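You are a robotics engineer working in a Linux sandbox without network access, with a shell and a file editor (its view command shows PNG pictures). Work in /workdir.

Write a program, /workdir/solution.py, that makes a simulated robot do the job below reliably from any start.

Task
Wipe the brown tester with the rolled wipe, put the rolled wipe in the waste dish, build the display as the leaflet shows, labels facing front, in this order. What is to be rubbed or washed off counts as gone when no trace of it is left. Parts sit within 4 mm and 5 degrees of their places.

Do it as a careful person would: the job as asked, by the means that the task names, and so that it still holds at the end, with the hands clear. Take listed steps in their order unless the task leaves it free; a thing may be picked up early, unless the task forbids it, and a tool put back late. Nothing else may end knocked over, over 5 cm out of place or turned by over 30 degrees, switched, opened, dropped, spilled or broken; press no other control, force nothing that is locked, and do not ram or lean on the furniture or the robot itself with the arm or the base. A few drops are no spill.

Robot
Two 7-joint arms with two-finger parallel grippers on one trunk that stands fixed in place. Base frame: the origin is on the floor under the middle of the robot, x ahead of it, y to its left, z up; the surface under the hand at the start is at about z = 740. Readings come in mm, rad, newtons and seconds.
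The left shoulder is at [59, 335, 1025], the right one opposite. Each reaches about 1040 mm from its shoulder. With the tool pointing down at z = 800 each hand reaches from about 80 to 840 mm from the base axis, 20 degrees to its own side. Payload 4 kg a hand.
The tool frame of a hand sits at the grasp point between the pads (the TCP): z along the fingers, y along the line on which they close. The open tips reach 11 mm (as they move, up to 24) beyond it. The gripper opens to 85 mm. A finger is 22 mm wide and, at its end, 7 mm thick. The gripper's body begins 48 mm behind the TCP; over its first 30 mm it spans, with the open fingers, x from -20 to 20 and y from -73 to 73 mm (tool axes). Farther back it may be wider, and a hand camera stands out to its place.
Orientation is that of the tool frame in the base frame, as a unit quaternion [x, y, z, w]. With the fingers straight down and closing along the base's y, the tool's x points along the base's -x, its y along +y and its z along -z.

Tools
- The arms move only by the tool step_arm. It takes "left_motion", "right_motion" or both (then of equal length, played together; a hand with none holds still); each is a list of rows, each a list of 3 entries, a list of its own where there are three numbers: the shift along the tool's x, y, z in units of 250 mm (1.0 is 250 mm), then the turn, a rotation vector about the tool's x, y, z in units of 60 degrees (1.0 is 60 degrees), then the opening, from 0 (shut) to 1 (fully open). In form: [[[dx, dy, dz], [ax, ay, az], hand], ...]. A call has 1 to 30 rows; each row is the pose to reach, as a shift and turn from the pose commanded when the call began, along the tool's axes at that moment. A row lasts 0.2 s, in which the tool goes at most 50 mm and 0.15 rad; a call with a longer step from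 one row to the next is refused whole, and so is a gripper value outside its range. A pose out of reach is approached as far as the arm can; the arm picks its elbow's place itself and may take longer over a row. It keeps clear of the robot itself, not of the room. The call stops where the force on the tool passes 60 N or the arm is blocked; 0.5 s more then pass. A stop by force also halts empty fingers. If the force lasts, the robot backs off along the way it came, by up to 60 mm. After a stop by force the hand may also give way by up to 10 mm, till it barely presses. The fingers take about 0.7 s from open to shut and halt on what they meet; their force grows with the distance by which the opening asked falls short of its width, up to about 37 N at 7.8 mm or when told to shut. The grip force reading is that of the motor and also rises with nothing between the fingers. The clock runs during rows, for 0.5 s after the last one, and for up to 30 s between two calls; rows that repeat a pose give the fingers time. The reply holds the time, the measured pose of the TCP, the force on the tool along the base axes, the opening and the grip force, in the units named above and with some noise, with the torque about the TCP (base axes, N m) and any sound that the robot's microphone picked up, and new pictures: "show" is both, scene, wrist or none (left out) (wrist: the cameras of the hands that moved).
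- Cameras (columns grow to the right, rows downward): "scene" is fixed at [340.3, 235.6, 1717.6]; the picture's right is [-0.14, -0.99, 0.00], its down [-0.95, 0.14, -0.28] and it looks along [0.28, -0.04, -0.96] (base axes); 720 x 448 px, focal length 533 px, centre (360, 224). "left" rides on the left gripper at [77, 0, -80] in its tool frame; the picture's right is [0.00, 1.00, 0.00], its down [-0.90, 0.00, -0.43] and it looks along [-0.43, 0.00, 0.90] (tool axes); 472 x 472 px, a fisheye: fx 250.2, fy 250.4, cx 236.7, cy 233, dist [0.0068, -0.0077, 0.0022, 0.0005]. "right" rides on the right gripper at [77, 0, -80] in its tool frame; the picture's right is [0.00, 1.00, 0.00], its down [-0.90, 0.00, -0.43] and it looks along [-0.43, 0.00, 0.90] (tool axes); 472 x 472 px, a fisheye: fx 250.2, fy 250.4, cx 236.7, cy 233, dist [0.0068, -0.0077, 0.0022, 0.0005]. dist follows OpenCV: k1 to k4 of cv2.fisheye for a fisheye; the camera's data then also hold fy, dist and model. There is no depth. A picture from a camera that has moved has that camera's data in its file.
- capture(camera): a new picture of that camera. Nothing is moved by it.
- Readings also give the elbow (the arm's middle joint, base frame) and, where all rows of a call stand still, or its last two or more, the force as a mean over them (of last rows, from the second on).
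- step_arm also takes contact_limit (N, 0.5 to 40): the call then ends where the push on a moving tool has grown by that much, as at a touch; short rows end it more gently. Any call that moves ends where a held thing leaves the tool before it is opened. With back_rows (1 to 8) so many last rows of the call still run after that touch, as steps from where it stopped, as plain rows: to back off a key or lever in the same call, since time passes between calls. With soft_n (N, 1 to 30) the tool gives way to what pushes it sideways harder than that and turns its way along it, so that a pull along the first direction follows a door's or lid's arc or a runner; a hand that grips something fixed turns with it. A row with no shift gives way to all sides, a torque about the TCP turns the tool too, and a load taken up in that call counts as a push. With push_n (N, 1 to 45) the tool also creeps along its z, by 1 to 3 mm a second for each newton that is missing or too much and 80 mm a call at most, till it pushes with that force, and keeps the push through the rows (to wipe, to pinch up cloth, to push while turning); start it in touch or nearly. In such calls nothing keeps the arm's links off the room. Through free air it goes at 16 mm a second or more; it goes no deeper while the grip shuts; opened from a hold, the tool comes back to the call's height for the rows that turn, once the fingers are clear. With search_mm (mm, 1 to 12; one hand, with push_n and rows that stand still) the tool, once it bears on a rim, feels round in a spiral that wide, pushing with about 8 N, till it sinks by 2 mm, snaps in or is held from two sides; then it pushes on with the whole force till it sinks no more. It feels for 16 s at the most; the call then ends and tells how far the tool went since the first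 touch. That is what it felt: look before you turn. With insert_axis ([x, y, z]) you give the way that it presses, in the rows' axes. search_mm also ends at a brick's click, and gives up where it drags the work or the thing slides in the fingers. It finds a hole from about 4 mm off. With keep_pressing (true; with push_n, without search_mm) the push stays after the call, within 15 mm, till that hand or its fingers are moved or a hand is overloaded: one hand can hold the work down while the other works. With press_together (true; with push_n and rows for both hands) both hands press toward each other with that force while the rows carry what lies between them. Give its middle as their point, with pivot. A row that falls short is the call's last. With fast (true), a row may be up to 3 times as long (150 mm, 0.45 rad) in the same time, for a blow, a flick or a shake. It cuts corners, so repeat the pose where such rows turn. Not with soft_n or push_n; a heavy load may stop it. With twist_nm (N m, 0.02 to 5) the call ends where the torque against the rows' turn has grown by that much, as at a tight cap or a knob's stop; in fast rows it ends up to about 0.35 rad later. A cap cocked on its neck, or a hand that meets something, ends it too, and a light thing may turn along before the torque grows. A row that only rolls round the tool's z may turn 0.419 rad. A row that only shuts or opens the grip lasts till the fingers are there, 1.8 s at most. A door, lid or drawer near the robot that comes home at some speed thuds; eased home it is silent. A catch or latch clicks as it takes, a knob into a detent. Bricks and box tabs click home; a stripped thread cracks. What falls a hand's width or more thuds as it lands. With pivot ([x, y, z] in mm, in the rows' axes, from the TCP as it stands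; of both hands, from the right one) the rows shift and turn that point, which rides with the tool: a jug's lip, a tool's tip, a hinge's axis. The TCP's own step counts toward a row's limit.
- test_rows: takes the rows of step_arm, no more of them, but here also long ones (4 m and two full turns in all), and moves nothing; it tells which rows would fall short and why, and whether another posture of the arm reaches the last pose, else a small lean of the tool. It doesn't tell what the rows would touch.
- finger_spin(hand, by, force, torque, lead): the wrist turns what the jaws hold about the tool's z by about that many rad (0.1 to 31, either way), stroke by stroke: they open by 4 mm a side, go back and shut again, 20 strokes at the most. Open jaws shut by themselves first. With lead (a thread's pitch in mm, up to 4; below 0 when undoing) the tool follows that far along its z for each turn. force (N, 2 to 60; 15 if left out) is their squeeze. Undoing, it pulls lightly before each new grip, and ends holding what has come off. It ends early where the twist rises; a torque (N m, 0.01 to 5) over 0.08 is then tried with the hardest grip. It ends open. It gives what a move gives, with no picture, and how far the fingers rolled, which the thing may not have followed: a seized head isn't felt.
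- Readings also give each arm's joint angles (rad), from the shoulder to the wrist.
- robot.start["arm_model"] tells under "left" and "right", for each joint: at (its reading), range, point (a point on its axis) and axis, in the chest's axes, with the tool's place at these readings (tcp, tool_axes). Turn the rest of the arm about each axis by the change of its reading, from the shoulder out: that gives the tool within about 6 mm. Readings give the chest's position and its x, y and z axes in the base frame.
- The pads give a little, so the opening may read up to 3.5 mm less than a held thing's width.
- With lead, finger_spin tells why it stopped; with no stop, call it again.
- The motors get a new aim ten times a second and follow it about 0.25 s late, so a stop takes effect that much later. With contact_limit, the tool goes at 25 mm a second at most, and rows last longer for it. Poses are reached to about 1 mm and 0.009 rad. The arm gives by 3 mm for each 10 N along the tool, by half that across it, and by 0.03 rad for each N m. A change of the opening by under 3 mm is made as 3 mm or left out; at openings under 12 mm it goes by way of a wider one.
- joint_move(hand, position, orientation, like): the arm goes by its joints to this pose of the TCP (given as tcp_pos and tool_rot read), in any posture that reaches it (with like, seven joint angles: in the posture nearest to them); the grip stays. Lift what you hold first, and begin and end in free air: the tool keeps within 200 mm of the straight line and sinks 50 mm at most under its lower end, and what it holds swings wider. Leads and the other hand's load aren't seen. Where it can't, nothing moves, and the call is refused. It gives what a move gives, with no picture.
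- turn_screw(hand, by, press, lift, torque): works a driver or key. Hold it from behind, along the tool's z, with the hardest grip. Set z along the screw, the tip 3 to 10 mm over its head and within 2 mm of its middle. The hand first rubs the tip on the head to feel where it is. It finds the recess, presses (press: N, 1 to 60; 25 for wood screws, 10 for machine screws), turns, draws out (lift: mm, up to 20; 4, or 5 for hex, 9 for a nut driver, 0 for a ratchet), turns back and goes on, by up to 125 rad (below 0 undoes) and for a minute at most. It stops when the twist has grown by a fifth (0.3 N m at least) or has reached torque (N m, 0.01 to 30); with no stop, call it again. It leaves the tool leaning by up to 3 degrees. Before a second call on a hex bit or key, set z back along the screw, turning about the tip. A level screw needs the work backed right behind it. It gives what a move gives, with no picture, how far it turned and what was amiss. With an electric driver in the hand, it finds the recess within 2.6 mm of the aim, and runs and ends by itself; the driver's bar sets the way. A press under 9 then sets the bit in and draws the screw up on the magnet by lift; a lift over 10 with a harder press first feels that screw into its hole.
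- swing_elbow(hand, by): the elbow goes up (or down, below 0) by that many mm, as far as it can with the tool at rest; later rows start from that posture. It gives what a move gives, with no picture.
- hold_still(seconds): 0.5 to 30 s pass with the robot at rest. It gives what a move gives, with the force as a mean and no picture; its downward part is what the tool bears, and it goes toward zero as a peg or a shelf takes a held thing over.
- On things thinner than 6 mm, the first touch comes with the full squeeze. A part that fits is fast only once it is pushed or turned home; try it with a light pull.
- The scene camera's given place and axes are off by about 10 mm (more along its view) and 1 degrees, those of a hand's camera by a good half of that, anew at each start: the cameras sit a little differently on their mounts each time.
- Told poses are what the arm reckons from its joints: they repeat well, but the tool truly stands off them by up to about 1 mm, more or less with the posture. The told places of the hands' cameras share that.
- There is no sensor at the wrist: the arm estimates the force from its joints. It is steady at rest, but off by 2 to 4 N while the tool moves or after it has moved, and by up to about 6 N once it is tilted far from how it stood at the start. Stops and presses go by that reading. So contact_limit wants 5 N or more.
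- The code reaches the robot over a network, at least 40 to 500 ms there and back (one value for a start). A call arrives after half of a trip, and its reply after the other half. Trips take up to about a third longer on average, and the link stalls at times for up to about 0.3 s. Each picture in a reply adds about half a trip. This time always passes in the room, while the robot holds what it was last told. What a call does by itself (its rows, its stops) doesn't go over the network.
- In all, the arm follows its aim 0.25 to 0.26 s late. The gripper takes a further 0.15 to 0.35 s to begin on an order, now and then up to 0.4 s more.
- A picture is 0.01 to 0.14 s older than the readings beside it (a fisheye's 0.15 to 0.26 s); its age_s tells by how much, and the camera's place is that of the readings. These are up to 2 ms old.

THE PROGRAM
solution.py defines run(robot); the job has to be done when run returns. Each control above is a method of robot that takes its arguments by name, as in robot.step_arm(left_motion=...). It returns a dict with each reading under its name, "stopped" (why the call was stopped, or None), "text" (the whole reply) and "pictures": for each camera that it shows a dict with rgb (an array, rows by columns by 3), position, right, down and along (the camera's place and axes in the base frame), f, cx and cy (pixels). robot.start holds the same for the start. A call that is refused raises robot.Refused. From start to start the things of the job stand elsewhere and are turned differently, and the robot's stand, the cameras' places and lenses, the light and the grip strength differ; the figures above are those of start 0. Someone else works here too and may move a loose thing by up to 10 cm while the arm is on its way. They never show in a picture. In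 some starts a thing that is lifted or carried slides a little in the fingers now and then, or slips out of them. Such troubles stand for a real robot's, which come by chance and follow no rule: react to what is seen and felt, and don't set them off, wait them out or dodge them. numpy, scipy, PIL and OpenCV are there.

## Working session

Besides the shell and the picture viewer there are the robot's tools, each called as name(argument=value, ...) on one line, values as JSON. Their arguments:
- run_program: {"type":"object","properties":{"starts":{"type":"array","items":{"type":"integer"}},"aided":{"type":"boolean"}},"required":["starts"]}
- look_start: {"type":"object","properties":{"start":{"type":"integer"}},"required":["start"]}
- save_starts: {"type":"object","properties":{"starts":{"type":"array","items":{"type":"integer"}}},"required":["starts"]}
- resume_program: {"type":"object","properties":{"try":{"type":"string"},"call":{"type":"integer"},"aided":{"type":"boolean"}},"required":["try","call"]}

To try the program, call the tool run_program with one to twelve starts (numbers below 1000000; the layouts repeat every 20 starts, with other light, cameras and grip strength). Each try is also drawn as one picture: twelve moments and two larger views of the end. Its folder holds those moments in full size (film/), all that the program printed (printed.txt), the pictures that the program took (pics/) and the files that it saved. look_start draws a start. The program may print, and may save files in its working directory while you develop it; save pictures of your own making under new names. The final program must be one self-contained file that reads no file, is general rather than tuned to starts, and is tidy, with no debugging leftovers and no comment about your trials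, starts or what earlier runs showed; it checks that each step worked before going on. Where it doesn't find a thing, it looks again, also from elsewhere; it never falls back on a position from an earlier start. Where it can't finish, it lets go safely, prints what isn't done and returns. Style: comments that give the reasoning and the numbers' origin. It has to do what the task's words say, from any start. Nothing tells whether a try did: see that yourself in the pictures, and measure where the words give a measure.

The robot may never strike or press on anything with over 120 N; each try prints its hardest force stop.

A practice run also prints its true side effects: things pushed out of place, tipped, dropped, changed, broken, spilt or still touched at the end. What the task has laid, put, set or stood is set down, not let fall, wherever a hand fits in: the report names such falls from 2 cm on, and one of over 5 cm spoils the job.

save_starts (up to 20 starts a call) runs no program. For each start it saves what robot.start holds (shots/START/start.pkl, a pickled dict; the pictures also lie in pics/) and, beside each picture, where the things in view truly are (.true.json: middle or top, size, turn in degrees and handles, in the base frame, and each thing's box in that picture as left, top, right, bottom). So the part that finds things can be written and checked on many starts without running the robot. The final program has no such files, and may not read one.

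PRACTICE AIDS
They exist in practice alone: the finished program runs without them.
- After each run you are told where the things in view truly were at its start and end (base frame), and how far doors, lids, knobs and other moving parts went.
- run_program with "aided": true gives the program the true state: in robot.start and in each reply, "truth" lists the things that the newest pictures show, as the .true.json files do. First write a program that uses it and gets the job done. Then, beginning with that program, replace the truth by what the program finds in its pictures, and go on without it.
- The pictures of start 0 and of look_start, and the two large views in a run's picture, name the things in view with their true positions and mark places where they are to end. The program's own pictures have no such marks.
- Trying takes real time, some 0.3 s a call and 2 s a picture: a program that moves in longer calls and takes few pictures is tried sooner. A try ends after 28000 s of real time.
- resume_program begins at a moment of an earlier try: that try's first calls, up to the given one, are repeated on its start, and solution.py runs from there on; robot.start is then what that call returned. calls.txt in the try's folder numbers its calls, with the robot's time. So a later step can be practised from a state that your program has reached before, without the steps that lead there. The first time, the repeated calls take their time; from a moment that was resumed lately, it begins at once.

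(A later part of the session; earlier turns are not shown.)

```bash
cd /workdir; cat src/d_motion.py
```

```text
# ---------------------------------------------------------------------------
# Motion. Link lengths, shoulders and joint limits are those of arm_model.
# ---------------------------------------------------------------------------

UPPER_ARM, FOREARM, HAND_LENGTH = 420.8, 314.4, 309.5
FULL_STRETCH = UPPER_ARM + FOREARM - 6
JOINT_LIMITS = np.array([3.054, 2.199, 3.054, 2.53, 3.054, 2.042, 3.054])
CAMERA_AT = np.array([77.0, 0, -80])
DOWN = np.diag([1.0, -1, -1])  # fingers down, camera on the +x side
# The table, the leaflet, which leans away from x = 835 on, and the robot's own chest.
ROOM = [box((460, 1300), 1000, (0, TABLE)), box((830, 900), 1000, (0, 790)), box((890, 1300), 1000, (0, 950)),
        box(100, 400, (0, 1100))]


class Trouble(Exception):
    """A step went wrong in a way that another try may mend."""


class NoWay(Trouble):
    """No free way leads an arm to a pose."""

    def __init__(self, arm, point):
        super().__init__(f"the {arm.name} arm has no free way to {point.round()}")
        self.arm = arm


class Moved(Trouble):
    """A thing is not where it was."""

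    def __init__(self, thing, words="is not where it was"):
        super().__init__(f"the {thing.name} {words}")
        self.thing = thing


class Dropped(Moved):
    """A thing has slipped out of the fingers."""


class NoGrip(Moved):
    """No grip gets at a thing as it now is."""

    def __init__(self, thing):
        super().__init__(thing, "can't be gripped")


class Thing:
    """Something on the table. `spread` is how freely it stands (see Fit)."""

    def __init__(self, name, shape, pose, spread, views=()):
        self.name, self.shape, self.pose, self.spread = name, shape, pose, spread
        self.views = list(views)  # the pictures that show it where it now is
        self.least_support = 0.32  # one close picture gives 0.4 to 0.8 on the thing, under 0.3 beside it
        self.facing = 0  # for a tester: the evidence that its label is on its -y side
        self.colours = None  # a plate's, or those of a tester's body and of its cap

    @property
    def has_fallen(self):
        return self.pose.tilt > 10


class Arm:
    """One arm. All poses are in a frame common to both: as told, plus `bias`."""

    def __init__(self, name, readings):
        self.name, self.side = name, 1 if name == "left" else -1
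        self.shoulder = np.array([60, 335.4 * self.side, 1024.7])
        self.bias = np.zeros(3)
        self.load = self.hold = self.grip = None  # the thing in the fingers, its pose in tool axes, the grip
        self.read(readings)
        self.aim, self.opening = self.pose, 85

    def read(self, reply):
        def own(reading):
            return np.array(reply[f"{self.name}_{reading}"], float)

        self.pose = Pose(own("tcp_pos") + self.bias, Rotation.from_quat(own("tool_rot")).as_matrix())
        self.joints, self.elbow, self.gap = own("joint angles"), own("elbow"), float(own("opening"))
        self.force = own("ft_force")
        if self.load:
            self.load.pose = self.pose * self.hold

    def motion(self, offsets):
        """Rows for step_arm, in its units of 250 mm, 60 degrees and the full opening."""
        return {f"{self.name}_motion": [[(d[:3] / 250).tolist(), (d[3:] / np.radians(60)).tolist(),
                                         float(self.opening / 85)] for d in offsets]}

    def solids(self):
        """The hand with the wrist, the forearm and the upper arm."""
        found = [(self.pose, hand_boxes(self.gap) + WRIST_BOXES)]
        for end in (self.pose.at((0, 0, -HAND_LENGTH)), self.shoulder):
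            along = Rotation.align_vectors([end - self.elbow], [Z])[0].as_matrix()
            found.append((Pose(self.elbow, along), [box(55, 55, (-50, np.linalg.norm(end - self.elbow) + 45))]))
        return found

    def body(self):
        """The hand and its load, as solids in tool axes."""
        if self.load:
            return [(Pose(), hand_boxes(self.gap) + WRIST_BOXES), (self.hold, self.load.shape.boxes)]
        return [(Pose(), hand_boxes(self.opening) + WRIST_BOXES)]

    def outward(self, point):
        return unit((point - self.shoulder) * FLAT)

    def leaning(self, point, camera_turn, lean):
        """Fingers down at a point, with the wrist leaning back toward the shoulder."""
        outward = self.outward(point)
        return turn(np.cross(outward, Z), lean) @ turn(Z, azimuth(outward) + camera_turn) @ DOWN

    def resting(self, x, outward, z):
        """An easy pose on the arm's own side."""
        point = np.array([x, outward * self.side, z], float)
        return Pose(point, self.leaning(point, 60 * self.side, 0))

    def stretch(self, pose):
        return np.linalg.norm(pose.p - HAND_LENGTH * pose.R[:, 2] - self.shoulder)

    def within_reach(self, pose):
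        """The pose, leaned back about its TCP as far as the arm's length asks."""
        for _ in range(30):
            excess = self.stretch(pose) - FULL_STRETCH
            if excess < 0.3:
                break
            pose = pose.turned(turn(unit(np.cross(self.shoulder - pose.p, pose.R[:, 2])), excess / 5.4))
        return pose

    def links(self, poses, swivel=33):
        """The axes of upper arm and forearm for each pose. The robot holds its elbow about 33 degrees outward."""
        reach = np.array([pose.at((0, 0, -HAND_LENGTH)) for pose in poses]) - self.shoulder
        length, ahead = np.linalg.norm(reach, axis=1, keepdims=True), unit(reach)
        up = unit(Z - ahead[:, 2:] * ahead)
        out = np.cos(np.radians(swivel)) * up + self.side * np.sin(np.radians(swivel)) * np.cross(up, ahead)
        cosine = np.minimum((UPPER_ARM ** 2 - FOREARM ** 2 + length ** 2) / (2 * length * UPPER_ARM), 0.9999)
        upper = cosine * ahead + np.sqrt(1 - cosine ** 2) * out
        fore = unit(reach - UPPER_ARM * upper)
        hinge = unit(np.cross(upper, fore))
        return [np.stack([np.cross(hinge, link), hinge, link], 2) for link in (upper, fore)]

    def postures(self, poses):
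        """Joint angles for each pose: shoulder and wrist are both z-y-z Euler joints."""
        def euler(M):
            return [np.arctan2(M[:, 1, 2], M[:, 0, 2]), np.arccos(np.clip(M[:, 2, 2], -1, 1)),
                    np.arctan2(M[:, 2, 1], -M[:, 2, 0])]

        upper, fore = self.links(poses)
        elbow = np.arccos((upper[:, :, 2] * fore[:, :, 2]).sum(1))
        wrist = fore.transpose(0, 2, 1) @ np.array([pose.R for pose in poses]) * (-1, -1, 1)
        angles = np.stack([*euler(upper), elbow, *euler(wrist)], 1)
        return angles * ((-1, 1, 1, 1, 1, 1, 1) if self.side > 0 else (1, 1, -1, 1, -1, 1, -1))

    def strain(self, poses, onward=False):
        """0 for an easy pose, growing toward the joints' ends, infinite beyond them.

        With `onward` the poses are a way that starts from the joints as they stand. A way
        may come nearer to the ends than a planned pose, so that such a pose can be reached.
        """
        angles = self.postures(poses)
        if onward:
            angles = np.unwrap(np.vstack([self.joints, angles]), axis=0)[1:]
        room = np.column_stack([JOINT_LIMITS[3:] - np.abs(angles[:, 3:]), np.abs(angles[:, 5])])
        stretch = np.array([self.stretch(pose) for pose in poses])
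        cost = (np.maximum(1 - room / (0.4, 0.8, 0.3, 0.9, 0.7), 0) ** 2).sum(1)
        cost += np.maximum(1 - (FULL_STRETCH - stretch) / 30, 0) ** 2
        least = np.array([0.06, 0.25, 0.08, 0.25, 0.18]) * (0.6 if onward else 1)
        return np.where((room > least).all(1) & (stretch < FULL_STRETCH + 0.5), cost, np.inf)


def straight(start, end, step=25, angle=0.14):
    """Rows from one pose to another; a row may go 50 mm and 0.15 rad at most."""
    d = start.offset(end)
    count = int(max(np.linalg.norm(d[:3]) / step, np.linalg.norm(d[3:]) / angle)) + 1
    return [start.toward(end, (k + 1) / count) for k in range(count)]


def chain(poses, step=25):
    return [row for a, b in zip(poses, poses[1:]) for row in straight(a, b, step)]


def lean_and_yaw(R):
    """Splits an orientation into the lean from straight down and the turn about the fingers."""
    lean = unit(np.cross(R[:, 2], Z)) * np.arccos(np.clip(-R[2, 2], -1, 1))
    return lean, azimuth((spin(lean).T @ R)[:, 0])


def righting(pose, about):
    """Rows that turn a leaning tool about a point until its fingers are down."""
    return chain([pose.turned(spin(-lean_and_yaw(pose.R)[0] * k), about) for k in np.linspace(0, 1, 5)])


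def length(points):
    """The distances along a line of points."""
    return np.r_[0, np.cumsum(np.linalg.norm(np.diff(points, axis=0), axis=1) + 1e-6)]


def tracks(arm, start, goal):
    """Ways across, seen from above: straight, or along a lane near the robot. A load stays over the table."""
    (xa, ya, _), (xb, yb, _) = start.p, goal.p
    lanes = itertools.product((590, 545) if arm.load else (585, 500, 420),
                              ((ya, yb), ((ya + yb) / 2, yb), (ya, (ya + yb) / 2)))
    return [[(xa, ya), (xb, yb)]] + [[(xa, ya), (x, y1), (x, y2), (xb, yb)] for x, (y1, y2) in lanes]


def crossing(arm, start, goal, corners):
    """Rows along some corners, in which the tool turns evenly from the start's orientation to the goal's."""
    (lean_a, yaw_a), (lean_b, yaw_b) = lean_and_yaw(start.R), lean_and_yaw(goal.R)
    # The last joint can't pass the place where the camera faces the shoulder.
    roll = np.degrees(arm.joints[6] - arm.postures([goal])[0, 6]) * arm.side
    sweep = roll + wrap(yaw_b - yaw_a - roll)
    turning_rows, along = (abs(sweep) + np.degrees(np.linalg.norm(lean_b - lean_a))) / 7.5, length(corners)
    shares = np.linspace(0, 1, int(max(along[-1] / 25, turning_rows)) + 2)
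    points = np.transpose([np.interp(shares * along[-1], along, column) for column in np.transpose(corners)])
    return [Pose(point, spin(lean_a + (lean_b - lean_a) * k) @ turn(Z, yaw_a + sweep * k) @ DOWN)
            for point, k in zip(points, shares)]


class Mover:
    """Moves the arms among the things that are known so far."""

    def __init__(self, robot):
        self.robot = robot
        self.left, self.right = self.arms = Arm("left", robot.start), Arm("right", robot.start)
        self.things, self.room = {}, ROOM

    def other(self, arm):
        return self.right if arm is self.left else self.left

    def holder(self, thing):
        return next((arm for arm in self.arms if arm.load is thing), None)

    def solids(self, arm=None, skip=()):
        """The things, and the arm other than `arm`, as solids."""
        found = [(thing.pose, thing.shape.boxes) for thing in self.things.values() if thing not in skip]
        return found + self.other(arm).solids() if arm else found

    def gaps(self, arm, poses):
        return clearance(poses, arm.body(), [(Pose(), self.room), *self.solids(arm, [arm.load])])

    def call(self, control, **arguments):
        reply = getattr(self.robot, control)(**arguments)
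        for arm in self.arms:
            arm.read(reply)
        for arm in self.arms:
            if arm.load and arm.gap < arm.grip.width / 2:
                thing, arm.load = arm.load, None
                for each in self.arms:
                    each.aim = each.pose
                raise Dropped(thing)
        return reply

    def play(self, paths, **options):
        """Plays rows of poses, one list for each arm. Returns whether a touch ended them."""
        count = max(map(len, paths.values()))
        paths = {arm: path + path[-1:] * (count - len(path)) for arm, path in paths.items()}
        done = 0
        while done < count:
            offsets = {arm: np.array([arm.aim.offset(row) for row in path[done:done + 30]])
                       for arm, path in paths.items()}
            # A call's turn is kept under half a circle, where a rotation vector would flip.
            size = min(np.cumprod(np.linalg.norm(d[:, 3:], axis=1) < 2.9).sum() for d in offsets.values())
            motions = {key: rows for arm in paths for key, rows in arm.motion(offsets[arm][:size]).items()}
            reply = self.call("step_arm", **motions, **options)
            done += size
            short = [arm for arm, path in paths.items()
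                     if (np.abs(path[done - 1].offset(arm.pose)) > (8, 8, 8, 0.1, 0.1, 0.1)).any()]
            for arm, path in paths.items():
                arm.aim = arm.pose if reply["stopped"] or arm in short else path[done - 1]
            if reply["stopped"]:
                if "as was asked" in reply["stopped"]:
                    return True
                if "left the tool" in reply["stopped"]:
                    self.call("hold_still", seconds=1.5)  # the fingers shut, which tells who lost the thing
                raise Trouble(reply["stopped"])
            if short:
                raise NoWay(short[0], paths[short[0]][-1].p)
        return False

    def move(self, arm, pose, step=25, **options):
        return self.play({arm: straight(arm.aim, pose, step) + [pose]}, **options)

    def set_opening(self, arm, opening):
        arm.opening = opening
        self.play({arm: [arm.aim]})

    def settle(self, arm, pose, step=25):
        """Goes to a pose and works off most of the mm or so by which the arm misses it."""
        for _ in range(3):
            self.move(arm, pose, step)
            if np.linalg.norm(arm.pose.at([0, 0, 60]) - pose.at([0, 0, 60])) < 0.6:
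                break
            arm.aim = arm.aim.toward(arm.pose, 0.6)

    def lift(self, arm, rise, way=Z):
        rows = straight(arm.aim, arm.aim + rise * way, 15)
        self.play({arm: chain([arm.aim, *map(arm.within_reach, rows)])})

    def lack(self, arm, rows, goal):
        """By what share each row lacks 25 mm of room. Near its two ends a way may be as tight as they are."""
        from_ends = np.array([[row.p - end.p for end in (arm.aim, goal)] for row in rows])
        from_ends = np.linalg.norm(from_ends, axis=2) * (np.linalg.norm(from_ends * FLAT, axis=2) > 1)
        wanted = np.minimum((self.gaps(arm, [arm.aim, goal]) + 0.12 * from_ends).min(1), 25)
        return np.maximum(wanted - self.gaps(arm, rows), 0) / np.maximum(wanted, 4)

    def low_ways(self, arm, goal):
        """Ways that keep as low as there is room, so that a load that slips doesn't fall far; safest first."""
        low, high = sorted((arm.aim.p[2], goal.p[2]))
        levels, ways = np.arange(high + 200, low - 1, -12), []
        for track in tracks(arm, arm.aim, goal):
            rows = crossing(arm, arm.aim, goal, np.insert(track, 2, 0, axis=1))
            grid = [arm.within_reach(row + level * Z) for level in levels for row in rows]
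            free = (self.lack(arm, grid, goal) < 0.05).reshape(len(levels), -1)
            heights = levels[np.maximum(free.cumprod(0).sum(0) - 1, 0)]
            heights[[0, -1]] = np.maximum(heights[[0, -1]], (arm.aim.p[2], goal.p[2]))
            rows = [row + height * Z for row, height in zip(rows, ndimage.maximum_filter1d(heights, 3))]
            points = np.array([(row * arm.hold).p for row in (arm.aim, *rows, goal)])
            # What falls near the table's edge may bounce off it.
            risks = (points[:, 2] - TABLE) * (1 + np.clip((590 - points[:, 0]) / 30, 0, 2))
            ways.append(((risks[1:] + risks[:-1]) @ np.diff(length(points)), rows))
        return [rows for _, rows in sorted(ways, key=lambda way: way[0])]

    def ways(self, arm, goal):
        """Ways to a goal, best first: low ones with a load; then straight; then up, across and down."""
        start = arm.aim
        if arm.load and arm.load.shape is not WIPE and np.linalg.norm(goal.p - start.p) > 60:
            yield from self.low_ways(arm, goal)
        plans = [np.insert(track, 2, max(start.p[2], goal.p[2]) + rise, axis=1)
                 for rise in (0, 25, 50, 80, 115, 155, 200) for track in tracks(arm, start, goal)]
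        for plan in [[start.p, goal.p], *sorted(plans, key=lambda plan: length([start.p, *plan, goal.p])[-1])]:
            yield crossing(arm, start, goal, plan)

    def route(self, arm, goal):
        """The first way that has room enough and is easy on the joints, or else the least bad."""
        best, least = None, np.inf
        for rank, across in enumerate(self.ways(arm, goal)):
            rows = chain([arm.within_reach(row) for row in [arm.aim, *chain([arm.aim, *across, goal], 26)]], 45)
            strain = arm.strain(rows, onward=True)
            strain = strain[np.isfinite(strain).argmax():]
            if np.isfinite(strain).all():
                lack = self.lack(arm, rows, goal).max()
                cost = lack + 0.25 * (strain.max() - strain[[0, -1]].max()) + 0.005 * rank
                if lack < 0.5 and cost < least:
                    best, least = rows, cost
            if least < 0.1 + 0.005 * (rank + 1):
                break
        if best is None:
            raise NoWay(arm, goal.p)
        return best

    def travel(self, arm, goal):
        if (np.abs(arm.aim.offset(goal)) < (4, 4, 4, 0.05, 0.05, 0.05)).all():
            self.move(arm, goal)
            return
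        if arm.joints[5] < 0:  # `postures` doesn't hold for a wrist that is bent backward
            rows = righting(arm.aim, (arm.load or arm).pose.p)
            if clearance(rows, arm.body(), self.other(arm).solids()).min() < 15:
                self.park(self.other(arm))
            self.play({arm: rows})
        self.play({arm: self.route(arm, goal) + [goal]})

    def lean_into(self, arm, goal, about):
        """Comes to a pose with the fingers down first, and then leaning about a point.

        With the elbow at its highest the wrist simply bends backward. From any
        other place the elbow would swing far out and end at its joints' limits.
        """
        rows = righting(goal, about)[::-1]
        self.travel(arm, rows[0])
        if len(rows) > 6:
            self.call("swing_elbow", hand=arm.name, by=300)
        self.play({arm: chain([*rows, goal])})

    def go_by_joints(self, arm, pose):
        """To a pose in free air, in the usual posture."""
        with contextlib.suppress(self.robot.Refused):
            self.call("joint_move", hand=arm.name, position=(pose.p - arm.bias).tolist(),
                      orientation=Rotation.from_matrix(pose.R).as_quat().tolist(),
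                      like=arm.postures([pose])[0].tolist())
            arm.aim = pose

    def park(self, arm):
        """Out of the other arm's way, high over the table's front corner. Only the wipe is taken along."""
        if arm.load and arm.load.shape is not WIPE:
            return
        pose = arm.resting(560 if arm.load else 450, 520, 1010)
        if np.linalg.norm(arm.aim.p - pose.p) > 30:
            self.travel(arm, pose)
        # The elbow drifts from move to move; here there is room to bring it back.
        if not arm.load and np.abs(arm.joints - arm.postures([pose])[0]).max() > 0.4:
            self.go_by_joints(arm, pose)

    def unwind(self, arm):
        """Frees an arm that finds no way on. At z = 1130 a swinging load clears all that is on the table."""
        pose = arm.resting(520, 300, 1130)
        with contextlib.suppress(NoWay):
            self.park(self.other(arm))
        rows = [arm.within_reach(row) for row in straight(arm.aim, arm.aim + (pose.p[2] - arm.aim.p[2]) * Z)]
        if self.gaps(arm, rows).min() > min(self.gaps(arm, [arm.aim])[0] - 2, 8):
            with contextlib.suppress(NoWay):
                self.play({arm: chain([arm.aim, *rows])})
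        if arm.pose.p[2] > pose.p[2] - 60:
            self.go_by_joints(arm, pose)
```

```bash
cd /workdir; cat src/f_job.py
```

```text
# ---------------------------------------------------------------------------
# Grips.
# ---------------------------------------------------------------------------

PINCH = np.array([0, 0, 12.0])  # the middle of the pads, in tool axes
FINGERTIP = np.array([-11, 0, 24.0])  # the corner of the shut fingers that faces away from the camera


def tool_axes(yaw, tilt):
    """Fingers down, then tilted about the line on which they close."""
    return turn(Z, yaw) @ DOWN @ turn(Y, tilt)


class Grip:
    """The tool's pose in a thing's axes, the width gripped and the opening to come in with.

    The hand comes from the thing's top or, `end_on`, along its own fingers.
    `wobble` is how far the thing can tip toward a finger.
    """

    def __init__(self, point, R, width, play, cost=0, on_tool=PINCH, end_on=False, wobble=0.3):
        self.pose, self.width, self.opening = Pose(point - R @ on_tool, R), width, width + play
        self.cost, self.back, self.wobble = cost, -R[:, 2] if end_on else Z, wobble
        self.boxes = hand_boxes(self.opening) + WRIST_BOXES

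    def backed(self, distance):
        return self.pose + distance * self.back


def grips_for(shape):
    """Plates are taken by their faces, testers from above, and the wipe by a pinch of its top."""
    tilts = (0, 12, -12, 24, -24, 36, -36)
    if shape is WIPE:
        return [Grip(np.array([x, 0, 7]), tool_axes(yaw, tilt), 3, 35, (tilt / 35) ** 2, FINGERTIP)
                for x, yaw in ((-10, 0), (10, 180)) for tilt in (30, 42, 54)]
    if isinstance(shape, Plate):
        spots = {CHEEK: [(28, 92)], HEADER: [(x, 86) for x in (0, 25, -25, 50, -50)],
                 RAIL: [(x, 31) for x in (0, 25, -25)]}[shape]
        return [Grip(np.array([x, 0, z]), tool_axes(yaw, tilt), shape.thickness, 9.5, (x / 60) ** 2 + (tilt / 35) ** 2)
                for x, z in spots for yaw in (0, 180) for tilt in tilts]
    z = {TALL: 131, SHORT: 95}[shape]  # where the sides are parallel
    grips = [Grip(z * Z, tool_axes(yaw, tilt), shape.width(z, yaw), play, cost + (tilt / 35) ** 2)
             for yaw, play, cost in ((0, 18, 0.3), (90, 16, 0), (180, 18, 0.3), (270, 16, 0)) for tilt in tilts]
    # Aslant across its middle, a lying tester can be stood up by one hand.
    return grips + [Grip(68 * Z, tool_axes(yaw, tilt), shape.width(72, yaw), 20, (tilt / 35) ** 2, end_on=True)
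                    for yaw in (90, 270) for tilt in (45, -45, 58, -58)]


def loose_grips(shape):
    """Grips from all sides, for a thing that has fallen or is passed from hand to hand."""
    if isinstance(shape, Oval):
        return [Grip(z * Z, tool_axes(yaw, side * tilt), shape.width(z, yaw), play, end_on=True,
                     cost=((z - 55) / 50) ** 2 + 2 * np.sin(np.radians(2 * yaw)) ** 2 + 20 / play)
                for z in (25, 45, 70, shape.height - 15) for yaw in np.arange(0, 360, 22.5)
                for side in (1, -1) for tilt in (50, 70, 90, 110, 130) for play in (20, 8)]
    grips, middle = [], shape.face.mean(0)
    for point, tilt in itertools.product(shape.face[::5], range(0, 360, 30)):
        pair = [Grip(point, tool_axes(yaw, sign * tilt), shape.thickness, 14, np.linalg.norm(point - middle) / 60,
                     end_on=True) for yaw, sign in ((0, 1), (180, -1))]
        if clearance([pair[0].pose], [(Pose(), pair[0].boxes)], [(Pose(), shape.boxes)])[0] > 5:
            grips += pair
    # Lying flat, a plate is taken from edge to edge where it is narrow, with the fingertips as deep as it is thick.
    width, places = {CHEEK: (45, (-40,)), RAIL: (32, (0, 35, -35, 70, -70)), HEADER: (0, ())}[shape]
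    for x, side, yaw, tilt, spare in itertools.product(places, (90, -90), (0, 180), (0, 20, -20), (0.3, 1.5)):
        grips.append(Grip(np.array([x, 0, width / 2]), turn(X, side) @ tool_axes(yaw, tilt), width, 12,
                          abs(x) / 70 + abs(tilt) / 20 + spare, end_on=True, wobble=2,
                          on_tool=np.array([0, 0, finger_length(width) + 11 * np.tan(np.radians(abs(tilt)))
                                            + spare - shape.thickness / 2])))
    return grips


def fit_beside(grips, others):
    """What it costs to take a thing by each grip with other hands on it. Hands meet best at a right angle."""
    hands = [(other.pose, other.boxes) for other in others]
    costs = np.zeros(len(grips))
    for k, grip in enumerate(grips):
        angles = np.degrees([np.arccos(np.clip(grip.pose.R[:, 2] @ other.pose.R[:, 2], -1, 1)) for other in others])
        gap = clearance([grip.pose, grip.backed(30), grip.backed(60)], [(Pose(), grip.boxes)], hands, 20).min()
        costs[k] = (((angles - 90) / 40) ** 2).sum() + 3 * (1 - gap / 20) ** 2 if gap > 5 else np.inf
    return costs


# ---------------------------------------------------------------------------
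# Picking and placing.
# ---------------------------------------------------------------------------

EDGE_ON = (0.3, 2, 0.3, 2, 0.1, 2)  # seen from the hand above it, a plate shows only how it stands sideways
STRIP_X = 510  # between the table's edge and the base


class Builder(Finder):
    """Carries things from where they are to where they belong."""

    def __init__(self, robot):
        super().__init__(robot)
        self.doubts = []  # what was done but didn't pass its check
        self.failed = []  # tool poses at which a pick went wrong

    def insist(self, step, *arguments):
        """Runs a step, and again after whatever went wrong in it has been looked into."""
        trouble = None
        for _ in range(8):
            try:
                if trouble:
                    self.recover(trouble)
                return step(*arguments)
            except (Trouble, self.robot.Refused) as new_trouble:
                trouble = new_trouble
        raise Trouble(str(trouble))

    def recover(self, trouble):
        """Gets the hands out of contact, and finds what has gone missing."""
        if isinstance(trouble, Dropped):
            thing = trouble.thing
            thing.pose, thing.views = standing(*thing.pose.p[:2], TRAY, thing.pose.yaw), []
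        for arm in self.arms:
            gaps = self.gaps(arm, [arm.aim, arm.aim + 40 * Z])
            emptied = not arm.load and arm.gap < 5
            if emptied or gaps[0] < min(gaps[1], 12):
                self.lift(arm, 40)
            if emptied:  # only now, or the opening fingers would push what lies under them
                self.set_opening(arm, 30)
        if isinstance(trouble, NoWay):
            self.unwind(trouble.arm)
        if isinstance(trouble, NoGrip) and trouble.thing.has_fallen:
            self.make_room(trouble.thing)
        if isinstance(trouble, Moved) and not self.holder(trouble.thing):
            self.find_again(trouble.thing)

    def make_room(self, thing):
        """Takes away a tester that stands close to a fallen thing, or else drags that thing into the open."""
        def gap(tester, pose):
            return clearance([pose], [(Pose(), tester.shape.boxes)], [(thing.pose, thing.shape.boxes)], 80)[0]

        for tester in map(self.things.get, POCKETS):
            stops = [stop for stop in self.stops(tester) if gap(tester, stop.pose) > 70]
            if gap(tester, tester.pose) < 45 and stops and not tester.has_fallen and not self.is_seated(tester):
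                return self.carry(tester, stops)
        self.drag(thing)

    def way_out(self, thing):
        """Shifts along a free way that makes a fallen thing easier to grip; short, as the tray may be pushed along."""
        grips, options = loose_grips(thing.shape), []
        for bearing, distance in itertools.product(range(0, 360, 30), (30, 50)):
            shifts = np.linspace(0, distance, 6)[:, None] * turn(Z, bearing)[:, 0]
            poses = [thing.pose + shift for shift in shifts]
            gaps = clearance(poses, [(Pose(), thing.shape.boxes)], self.solids(skip=[thing]))
            x = poses[-1].at(thing.shape.boxes[0].mean(0))[0]
            if gaps.min() > min(gaps[0], 4) - 4 and x > STRIP_X - 15:
                cost = min(self.grip_costs(arm, thing, Seat(poses[-1]), grips).min() for arm in self.arms)
                options.append((min(cost, 20) + distance / 50 - gaps[-1] / 10 + abs(x - 620) / 100, shifts))
        if not options:
            raise Trouble(f"the {thing.name} is hemmed in")
        return min(options, key=lambda option: option[0])[1]

    def drag(self, thing):
        """Slides a fallen thing with the shut fingertips pressed on its middle."""
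        shifts, middle, options = self.way_out(thing), thing.pose.at(thing.shape.boxes[0].mean(0)), []
        for arm, camera_turn, lean in itertools.product(self.arms, range(0, 360, 30), (0, 15, 30)):
            R = arm.leaning(middle, camera_turn, lean)
            tool = Pose(middle - finger_length(0) * R[:, 2], R)
            rows = [tool + shift + rise * Z for shift in shifts for rise in (12, 70)]
            gap = clearance(rows, [(Pose(), hand_boxes(0) + WRIST_BOXES)], self.solids(skip=[thing]), 20).min()
            if gap > 3 and not arm.load and np.isfinite(arm.strain(rows)).all():
                options.append((arm.strain(rows).max() + lean / 30 + 3 * (1 - gap / 20) ** 2, arm, tool))
        if not options:
            raise Trouble(f"no hand gets at the {thing.name}")
        _, arm, tool = min(options, key=lambda option: option[0])
        self.park(self.other(arm))
        arm.opening = 0
        self.travel(arm, tool + 70 * Z)
        if self.move(arm, tool + -5 * Z, 8, contact_limit=7):
            self.move(arm, arm.aim + shifts[-1] + -1.5 * Z, 6)
            thing.pose += shifts[-1]
        self.lift(arm, 60)

    def grip_costs(self, arm, thing, seat, grips):
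        """How awkward each grip is with the thing at that seat; infinite where it won't do."""
        tools = [seat.pose * grip.pose for grip in grips]
        costs = np.maximum(arm.strain(tools), arm.strain([tool + seat.hover for tool in tools]))
        costs += [grip.cost / 2 if tool.R[2, 2] < -0.4 else np.inf for grip, tool in zip(grips, tools)]
        solids = [(Pose(), self.room), *self.solids(skip=[thing, arm.load, self.other(arm).load])]
        for k in np.isfinite(costs).nonzero()[0]:
            gap = clearance([tools[k], seat.pose * grips[k].backed(25)], [(Pose(), grips[k].boxes)], solids, 14).min()
            costs[k] += 3 * (1 - gap / 14) ** 2 if gap > 1.5 else np.inf
        return costs

    def pick_costs(self, arm, thing, grips):
        """The same where the thing now is, with a surcharge on grips like those that have failed."""
        costs = self.grip_costs(arm, thing, Seat(thing.pose), grips)
        for tool in self.failed:
            offsets = np.array([tool.offset(thing.pose * grip.pose) for grip in grips]) / np.repeat((15, 0.3), 3)
            costs += 2 * np.exp(-(offsets ** 2).sum(1))
        return costs

    def stops(self, thing):
        """Free places to stand a tester: the strip of table before the base, and the testers' first places."""
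        if not isinstance(thing.shape, Oval):
            return []
        middle = self.things["base"].pose.p[1]
        points = [(STRIP_X, middle + shift, TABLE) for shift in (0, 70, -70)] + self.homes
        poses = [standing(*point, yaw) for point in points for yaw in range(0, 360, 30)]
        gaps = clearance(poses, [(Pose(), thing.shape.boxes)], self.solids(skip=[thing]))
        return [Seat(pose) for pose, gap in zip(poses, gaps) if gap > 10]

    def plan(self, thing, seats):
        """The arm, the grip and the seat for the next carry of a thing toward one of some seats.

        Where no grip serves at both ends, a tester is first stood elsewhere to be gripped
        anew. Failing that, the thing is taken any way, to be handed over; then there is no seat.
        """
        grips, arms = grips_for(thing.shape), [arm for arm in self.arms if not arm.load]

        def costs_at(seat):
            return np.array([self.grip_costs(arm, thing, seat, grips) for arm in arms])

        here, there = np.array([self.pick_costs(arm, thing, grips) for arm in arms]), list(map(costs_at, seats))
        options = [((here + costs).min() + np.linalg.norm(seat.pose.p - thing.pose.p) / 500, here + costs, grips, seat)
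                   for costs, seat in zip(there, seats)]
        if min(option[0] for option in options) > 4 and np.isfinite(here).any():
            for stop in self.stops(thing):
                between = costs_at(stop)
                cost = (here + between).min() + (between + np.min(there, 0)).min() + 3
                options.append((cost, here + between, grips, stop))
        if min(option[0] for option in options) > (7 if thing.has_fallen else 12) and len(arms) == 2:
            loose = loose_grips(thing.shape)
            costs = np.array([self.pick_costs(arm, thing, loose) for arm in arms])
            options.append((costs.min() + 6, costs, loose, None))
        cost, costs, grips, seat = min(options, key=lambda option: option[0])
        if np.isinf(cost):
            raise NoGrip(thing)
        arm, grip = np.unravel_index(costs.argmin(), costs.shape)
        return arms[arm], grips[grip], seat

    def sighted(self, arm, thing):
        """Whether the arm's own camera finds the thing before its fingers."""
        slotted = isinstance(thing.shape, Plate) and thing.spread is SLOTTED
        if slotted:
            thing.views = []  # it may rock in its holder
        return self.refit(thing, [self.snap(arm)], EDGE_ON if slotted else None)

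    def grasp(self, arm, thing, grip):
        """Looks from 60 mm off and again before the fingers shut, in case the thing was moved."""
        arm.opening, start = grip.opening, arm.within_reach(thing.pose * grip.backed(60))
        self.travel(arm, start)
        if (self.sighted(arm, thing) and not self.move(arm, thing.pose * grip.pose, 20, contact_limit=12)
                and self.sighted(arm, thing)):
            self.settle(arm, thing.pose * grip.pose)
            self.set_opening(arm, 0)
            if max(grip.width - 4.5, grip.width / 2) < arm.gap < grip.width + 3:  # the pads give by up to 3.5 mm
                arm.load, arm.hold, arm.grip = thing, grip.pose.inverse(), grip
                return
            self.set_opening(arm, grip.opening)
        self.move(arm, start, 15)
        raise Moved(thing)

    def pick(self, arm, thing, grip, rise):
        self.park(self.other(arm))
        self.failed.append(thing.pose * grip.pose)
        self.grasp(arm, thing, grip)
        self.failed.pop()
        way = Z if thing.has_fallen else thing.pose.R[:, 2]  # a plate leans in its holder
        self.move(arm, arm.within_reach(arm.aim + rise * way), rise / 3.5)

    def release(self, arm, opening=None):
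        way, arm.load = arm.load.pose.R @ arm.grip.back, None
        self.set_opening(arm, opening or arm.grip.opening)
        self.lift(arm, 60, way)

    def meeting(self, giver, grip):
        """Where to hold a load for the other hand's grip, and its cost: the hands form a V over the table."""
        taker, held = self.other(giver), giver.hold.inverse()
        a, b = held.R[:, 2], grip.pose.R[:, 2]
        down, across = unit(a + b), unit(b - a) * giver.side
        level = np.array([np.cross(down, across), across, -down])
        turns = [turn(Z, yaw) @ turn(Y, pitch) @ turn(X, roll) @ level for yaw, pitch, roll in
                 itertools.product(range(-40, 41, 20), (0, -25, -50), (0, 20, -20))]
        points = itertools.product((520, 580), (-60, 60, 180), (920, 980, 1040))
        poses = [Pose(point - R @ (held.p + grip.pose.p) / 2, R) for point in points for R in turns]
        costs = np.array([(pose.p[2] - TABLE) / 300 for pose in poses])
        for arm, tool in ((giver, held), (taker, grip.pose), (taker, grip.backed(60))):
            costs += arm.strain([pose * tool for pose in poses])
        body = [(Pose(), giver.load.shape.boxes), (held, giver.grip.boxes), (grip.backed(30), grip.boxes)]
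        gaps = clearance(poses, body, [(Pose(), self.room), *self.solids(skip=[giver.load])], 50)
        costs += np.where(gaps > 25, 1 - gaps / 50, np.inf)
        return costs.min(), poses[costs.argmin()]

    def hand_over(self, giver, seats):
        """Passes a load to the other hand: to a grip that serves, or else to one that leaves room for such a grip."""
        thing, taker = giver.load, self.other(giver)
        grips = grips_for(thing.shape)
        serving = {arm: np.min([self.grip_costs(arm, thing, seat, grips) for seat in seats], 0) for arm in self.arms}
        costs = serving[taker] + fit_beside(grips, [giver.grip])
        if np.isinf(costs.min()):
            grips, last = loose_grips(thing.shape), grips[serving[giver].argmin()]
            costs = fit_beside(grips, [giver.grip, last]) + [grip.cost + 9 * (grip.wobble > 1) for grip in grips]
        choices = [(*self.meeting(giver, grips[k]), k) for k in np.argsort(costs)[:12]]
        cost, pose, k = min(choices, key=lambda choice: choice[0] + costs[choice[2]])
        if taker.load or np.isinf(cost + costs[k]):
            raise Trouble(f"the {thing.name} can't be handed over")
        self.park(taker)
        self.travel(giver, pose * giver.hold.inverse())
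        thing.spread = LYING
        self.measure_hold(giver)
        self.grasp(taker, thing, grips[k])
        self.release(giver)
        self.park(giver)

    def anchored(self, view):
        """The view, shifted by the mm or so that it takes to agree with the base's known place."""
        base = self.things["base"]
        fit = Fit(BASE, base.pose, [view], (2, 2, 1, 0.2, 0.2, 0.2), self.solids(skip=[base]))
        if fit.count > 80 and fit.support > 0.32:
            view.told = base.pose * fit.pose.inverse() * view.told
        elif fit.count > 200 and fit.support < base.least_support:
            raise Moved(base)
        return view

    def side_view(self, arm, thing):
        """A plate is seen by its face, a tester from the front; both from a little to the arm's own side."""
        if isinstance(thing.shape, Oval):
            points = thing.shape.skin[::6, ::12].reshape(-1, 3)
            return self.look(arm, thing, thing.pose.at(points), 180 - 45 * arm.side, 30, 270)
        normal = thing.pose.R[:, 1] * -np.sign(thing.pose.R[:, 1] @ (1, -arm.side, 0))
        swing, elevation = (20, 35) if thing.shape is CHEEK else (-20, 22)
        points = thing.shape.edges[0]
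        return self.look(arm, thing, thing.pose.at(points), azimuth(normal) + swing * arm.side, elevation, 260)

    def two_views(self, arm, thing):
        """Pictures of a thing that is in or under a hand: one of each hand, if the other one gets there."""
        views, thing.views = [], []
        with contextlib.suppress(NoWay):
            views.append(self.side_view(self.other(arm), thing))
        return [self.anchored(view) for view in [*views, self.snap(arm)]]

    def gauge(self, arm, views):
        """The load's pose as the pictures show it. Between the pads it can swing, and slide by their length."""
        thing, wobble, closing = arm.load, arm.grip.wobble, np.abs(arm.hold.R[1])  # the fingers' line, in its axes
        # A plate lies flat against the pads, so its yaw is the tool's; a tester can roll between them.
        turning = wobble, wobble, 2.5 if isinstance(thing.shape, Oval) else 0.04
        spread = *(4 - 3.3 * closing), *(turning + 4 * closing)
        solids, pinch, fits = self.solids(skip=[thing]), arm.pose.at(PINCH), []
        for slide, swing in itertools.product(range(-7, 29, 7), range(-12, 13, 6)):
            guess = (thing.pose + -slide * Z).turned(turn(arm.pose.R[:, 1], swing), pinch)
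            fit = Fit(thing.shape, guess, views, spread, solids, pivot=guess.local(pinch))
            fits.append((fit.support - 0.004 * (abs(slide) + abs(swing)), fit))  # in doubt it has stayed put
        _, fit = max(fits, key=lambda entry: entry[0])
        if fit.support < thing.least_support or fit.count < 20:
            thing.least_support *= 0.8
            raise Trouble(f"the {thing.name} is not seen well in the fingers")
        return fit.pose

    def measure_hold(self, arm):
        views = self.two_views(arm, arm.load)
        arm.load.pose, arm.load.views = self.gauge(arm, views), views
        arm.hold = arm.pose.inverse() * arm.load.pose

    def place(self, arm, seat):
        """Measures how the load sits in the fingers and lowers it into its seat by touch."""
        thing = arm.load

        def tool(*shift):
            return seat.pose * Pose(shift) * arm.hold.inverse()

        for x, y in ((0, 0), (0, 0), (1, 0.5), (-1, -0.5), (-1, 0.5), (1, -0.5), (2, 0), (-2, 0), (0, 1.5), (0, -1.5)):
            self.travel(arm, arm.within_reach(tool(0, 0, 0) + seat.hover))
            self.measure_hold(arm)
            for rim, below in zip(seat.rims, (*seat.rims[1:], -12)):
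                self.settle(arm, tool(x, y, rim + 4), 10)
                if self.move(arm, tool(x, y, below + 4), 8, contact_limit=8):
                    break
            if thing.shape in (HEADER, RAIL):
                self.measure_hold(arm)  # caught at one end, it swings in the fingers without being felt
            if thing.pose.p[2] < seat.pose.p[2] + 3.5 and thing.pose.tilt < 4:
                thing.spread = SLOTTED if isinstance(thing.shape, Plate) else STANDING
                return self.release(arm)
            self.move(arm, arm.aim + (seat.pose.p[2] + seat.rims[0] + 12 - thing.pose.p[2]) * Z, 10)
        raise Trouble(f"the {thing.name} won't go in")

    def seat_for(self, arm, seats):
        """The best seat for a load as it is held, or else a stop, or else none."""
        for choices in (seats, self.stops(arm.load)):
            costs = [self.grip_costs(arm, arm.load, seat, [arm.grip])[0] for seat in choices]
            if np.isfinite(costs).any():
                return choices[np.argmin(costs)]

    def carry(self, thing, seats):
        """Brings a thing to one of some seats. It is looked at once it stands."""
        for other in [arm.load for arm in self.arms if arm.load not in (None, thing) and arm.load.shape in TINTS]:
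            self.carry(other, self.stops(other))
        for _ in range(6):
            arm = self.holder(thing)
            if arm:
                seat = self.seat_for(arm, seats)
            else:
                arm, grip, seat = self.plan(thing, seats)
                self.pick(arm, thing, grip, 45 if thing.shape not in TINTS or thing.has_fallen else 28)
            if not seat:
                self.hand_over(arm, seats + self.stops(thing))
                continue
            self.place(arm, seat)
            lean = 0.2 if thing.shape is RAIL else 3  # too low for its lean to show; the notches keep it upright
            if not self.refit(thing, self.two_views(arm, thing), (3, 3, 3, lean, 3, 3) if seat.rims[0] else STANDING):
                raise Moved(thing)
            if seat in seats:
                return
        raise Trouble(f"the {thing.name} doesn't get to its place")

    def is_seated(self, thing, mm=4, degrees=5):
        goal, middle = self.things["base"].pose * SEATS[thing.name].pose, np.mean(thing.shape.boxes, (0, 1))
        return (np.linalg.norm(thing.pose.at(middle) - goal.at(middle)) < mm
                and np.degrees(np.linalg.norm(goal.offset(thing.pose)[3:])) < degrees)

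    def install(self, name):
        """Brings a part to its place in the display, and sets it again if it doesn't sit well."""
        thing, base = self.things[name], self.things["base"]
        for earlier in list(SEATS)[:list(SEATS).index(name)]:
            if self.things[earlier].has_fallen and not self.holder(thing):  # upset by a part that fell
                self.install(earlier)
        # The pictures tell a place to about 1 mm and 1.5 degrees, so at first less is allowed than the task does.
        for limits in ((3.4, 3.2), (4, 4), (4, 5)):
            if name in MARKS and not thing.facing and (thing.has_fallen or self.holder(thing)):
                self.carry(thing, self.stops(thing))
            if name in MARKS and not self.holder(thing):
                self.settle_label(thing)
            self.carry(thing, [SEATS[name].on(base.pose)])
            base.least_support = 0  # from now on the parts hide and shade too much of it to tell that it has moved
            if self.is_seated(thing, *limits):
                return
        self.doubts.append(f"the {name} may not sit in its place")

    def review(self):
        """A last look at the whole display, from both sides."""
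        parts, views = [self.things[name] for name in SEATS], []
        points = np.array([part.pose.at(np.mean(part.shape.boxes, (0, 1))) for part in parts])
        for arm in self.arms:
            self.park(self.other(arm))
            views += [self.anchored(self.look(arm, None, points, 180 - swing * arm.side, elevation, 300))
                      for swing, elevation in ((50, 35), (15, 50))]
        for part in parts:
            part.views = []
            if not self.refit(part, views, STANDING) or not self.is_seated(part):
                self.doubts.append(f"the {part.name} may not sit in its place")

    def let_go(self):
        """Sets down whatever is held and takes the hands away."""
        for arm in self.arms:
            with contextlib.suppress(Trouble, self.robot.Refused):
                if arm.load and self.stops(arm.load):
                    self.carry(arm.load, self.stops(arm.load))
            with contextlib.suppress(Trouble, self.robot.Refused):
                if arm.load:
                    self.move(arm, arm.aim + (TABLE - arm.load.pose.p[2]) * Z, contact_limit=8)
                    self.release(arm)
        for arm in self.arms:
            with contextlib.suppress(Trouble, self.robot.Refused):
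                self.park(arm)
```

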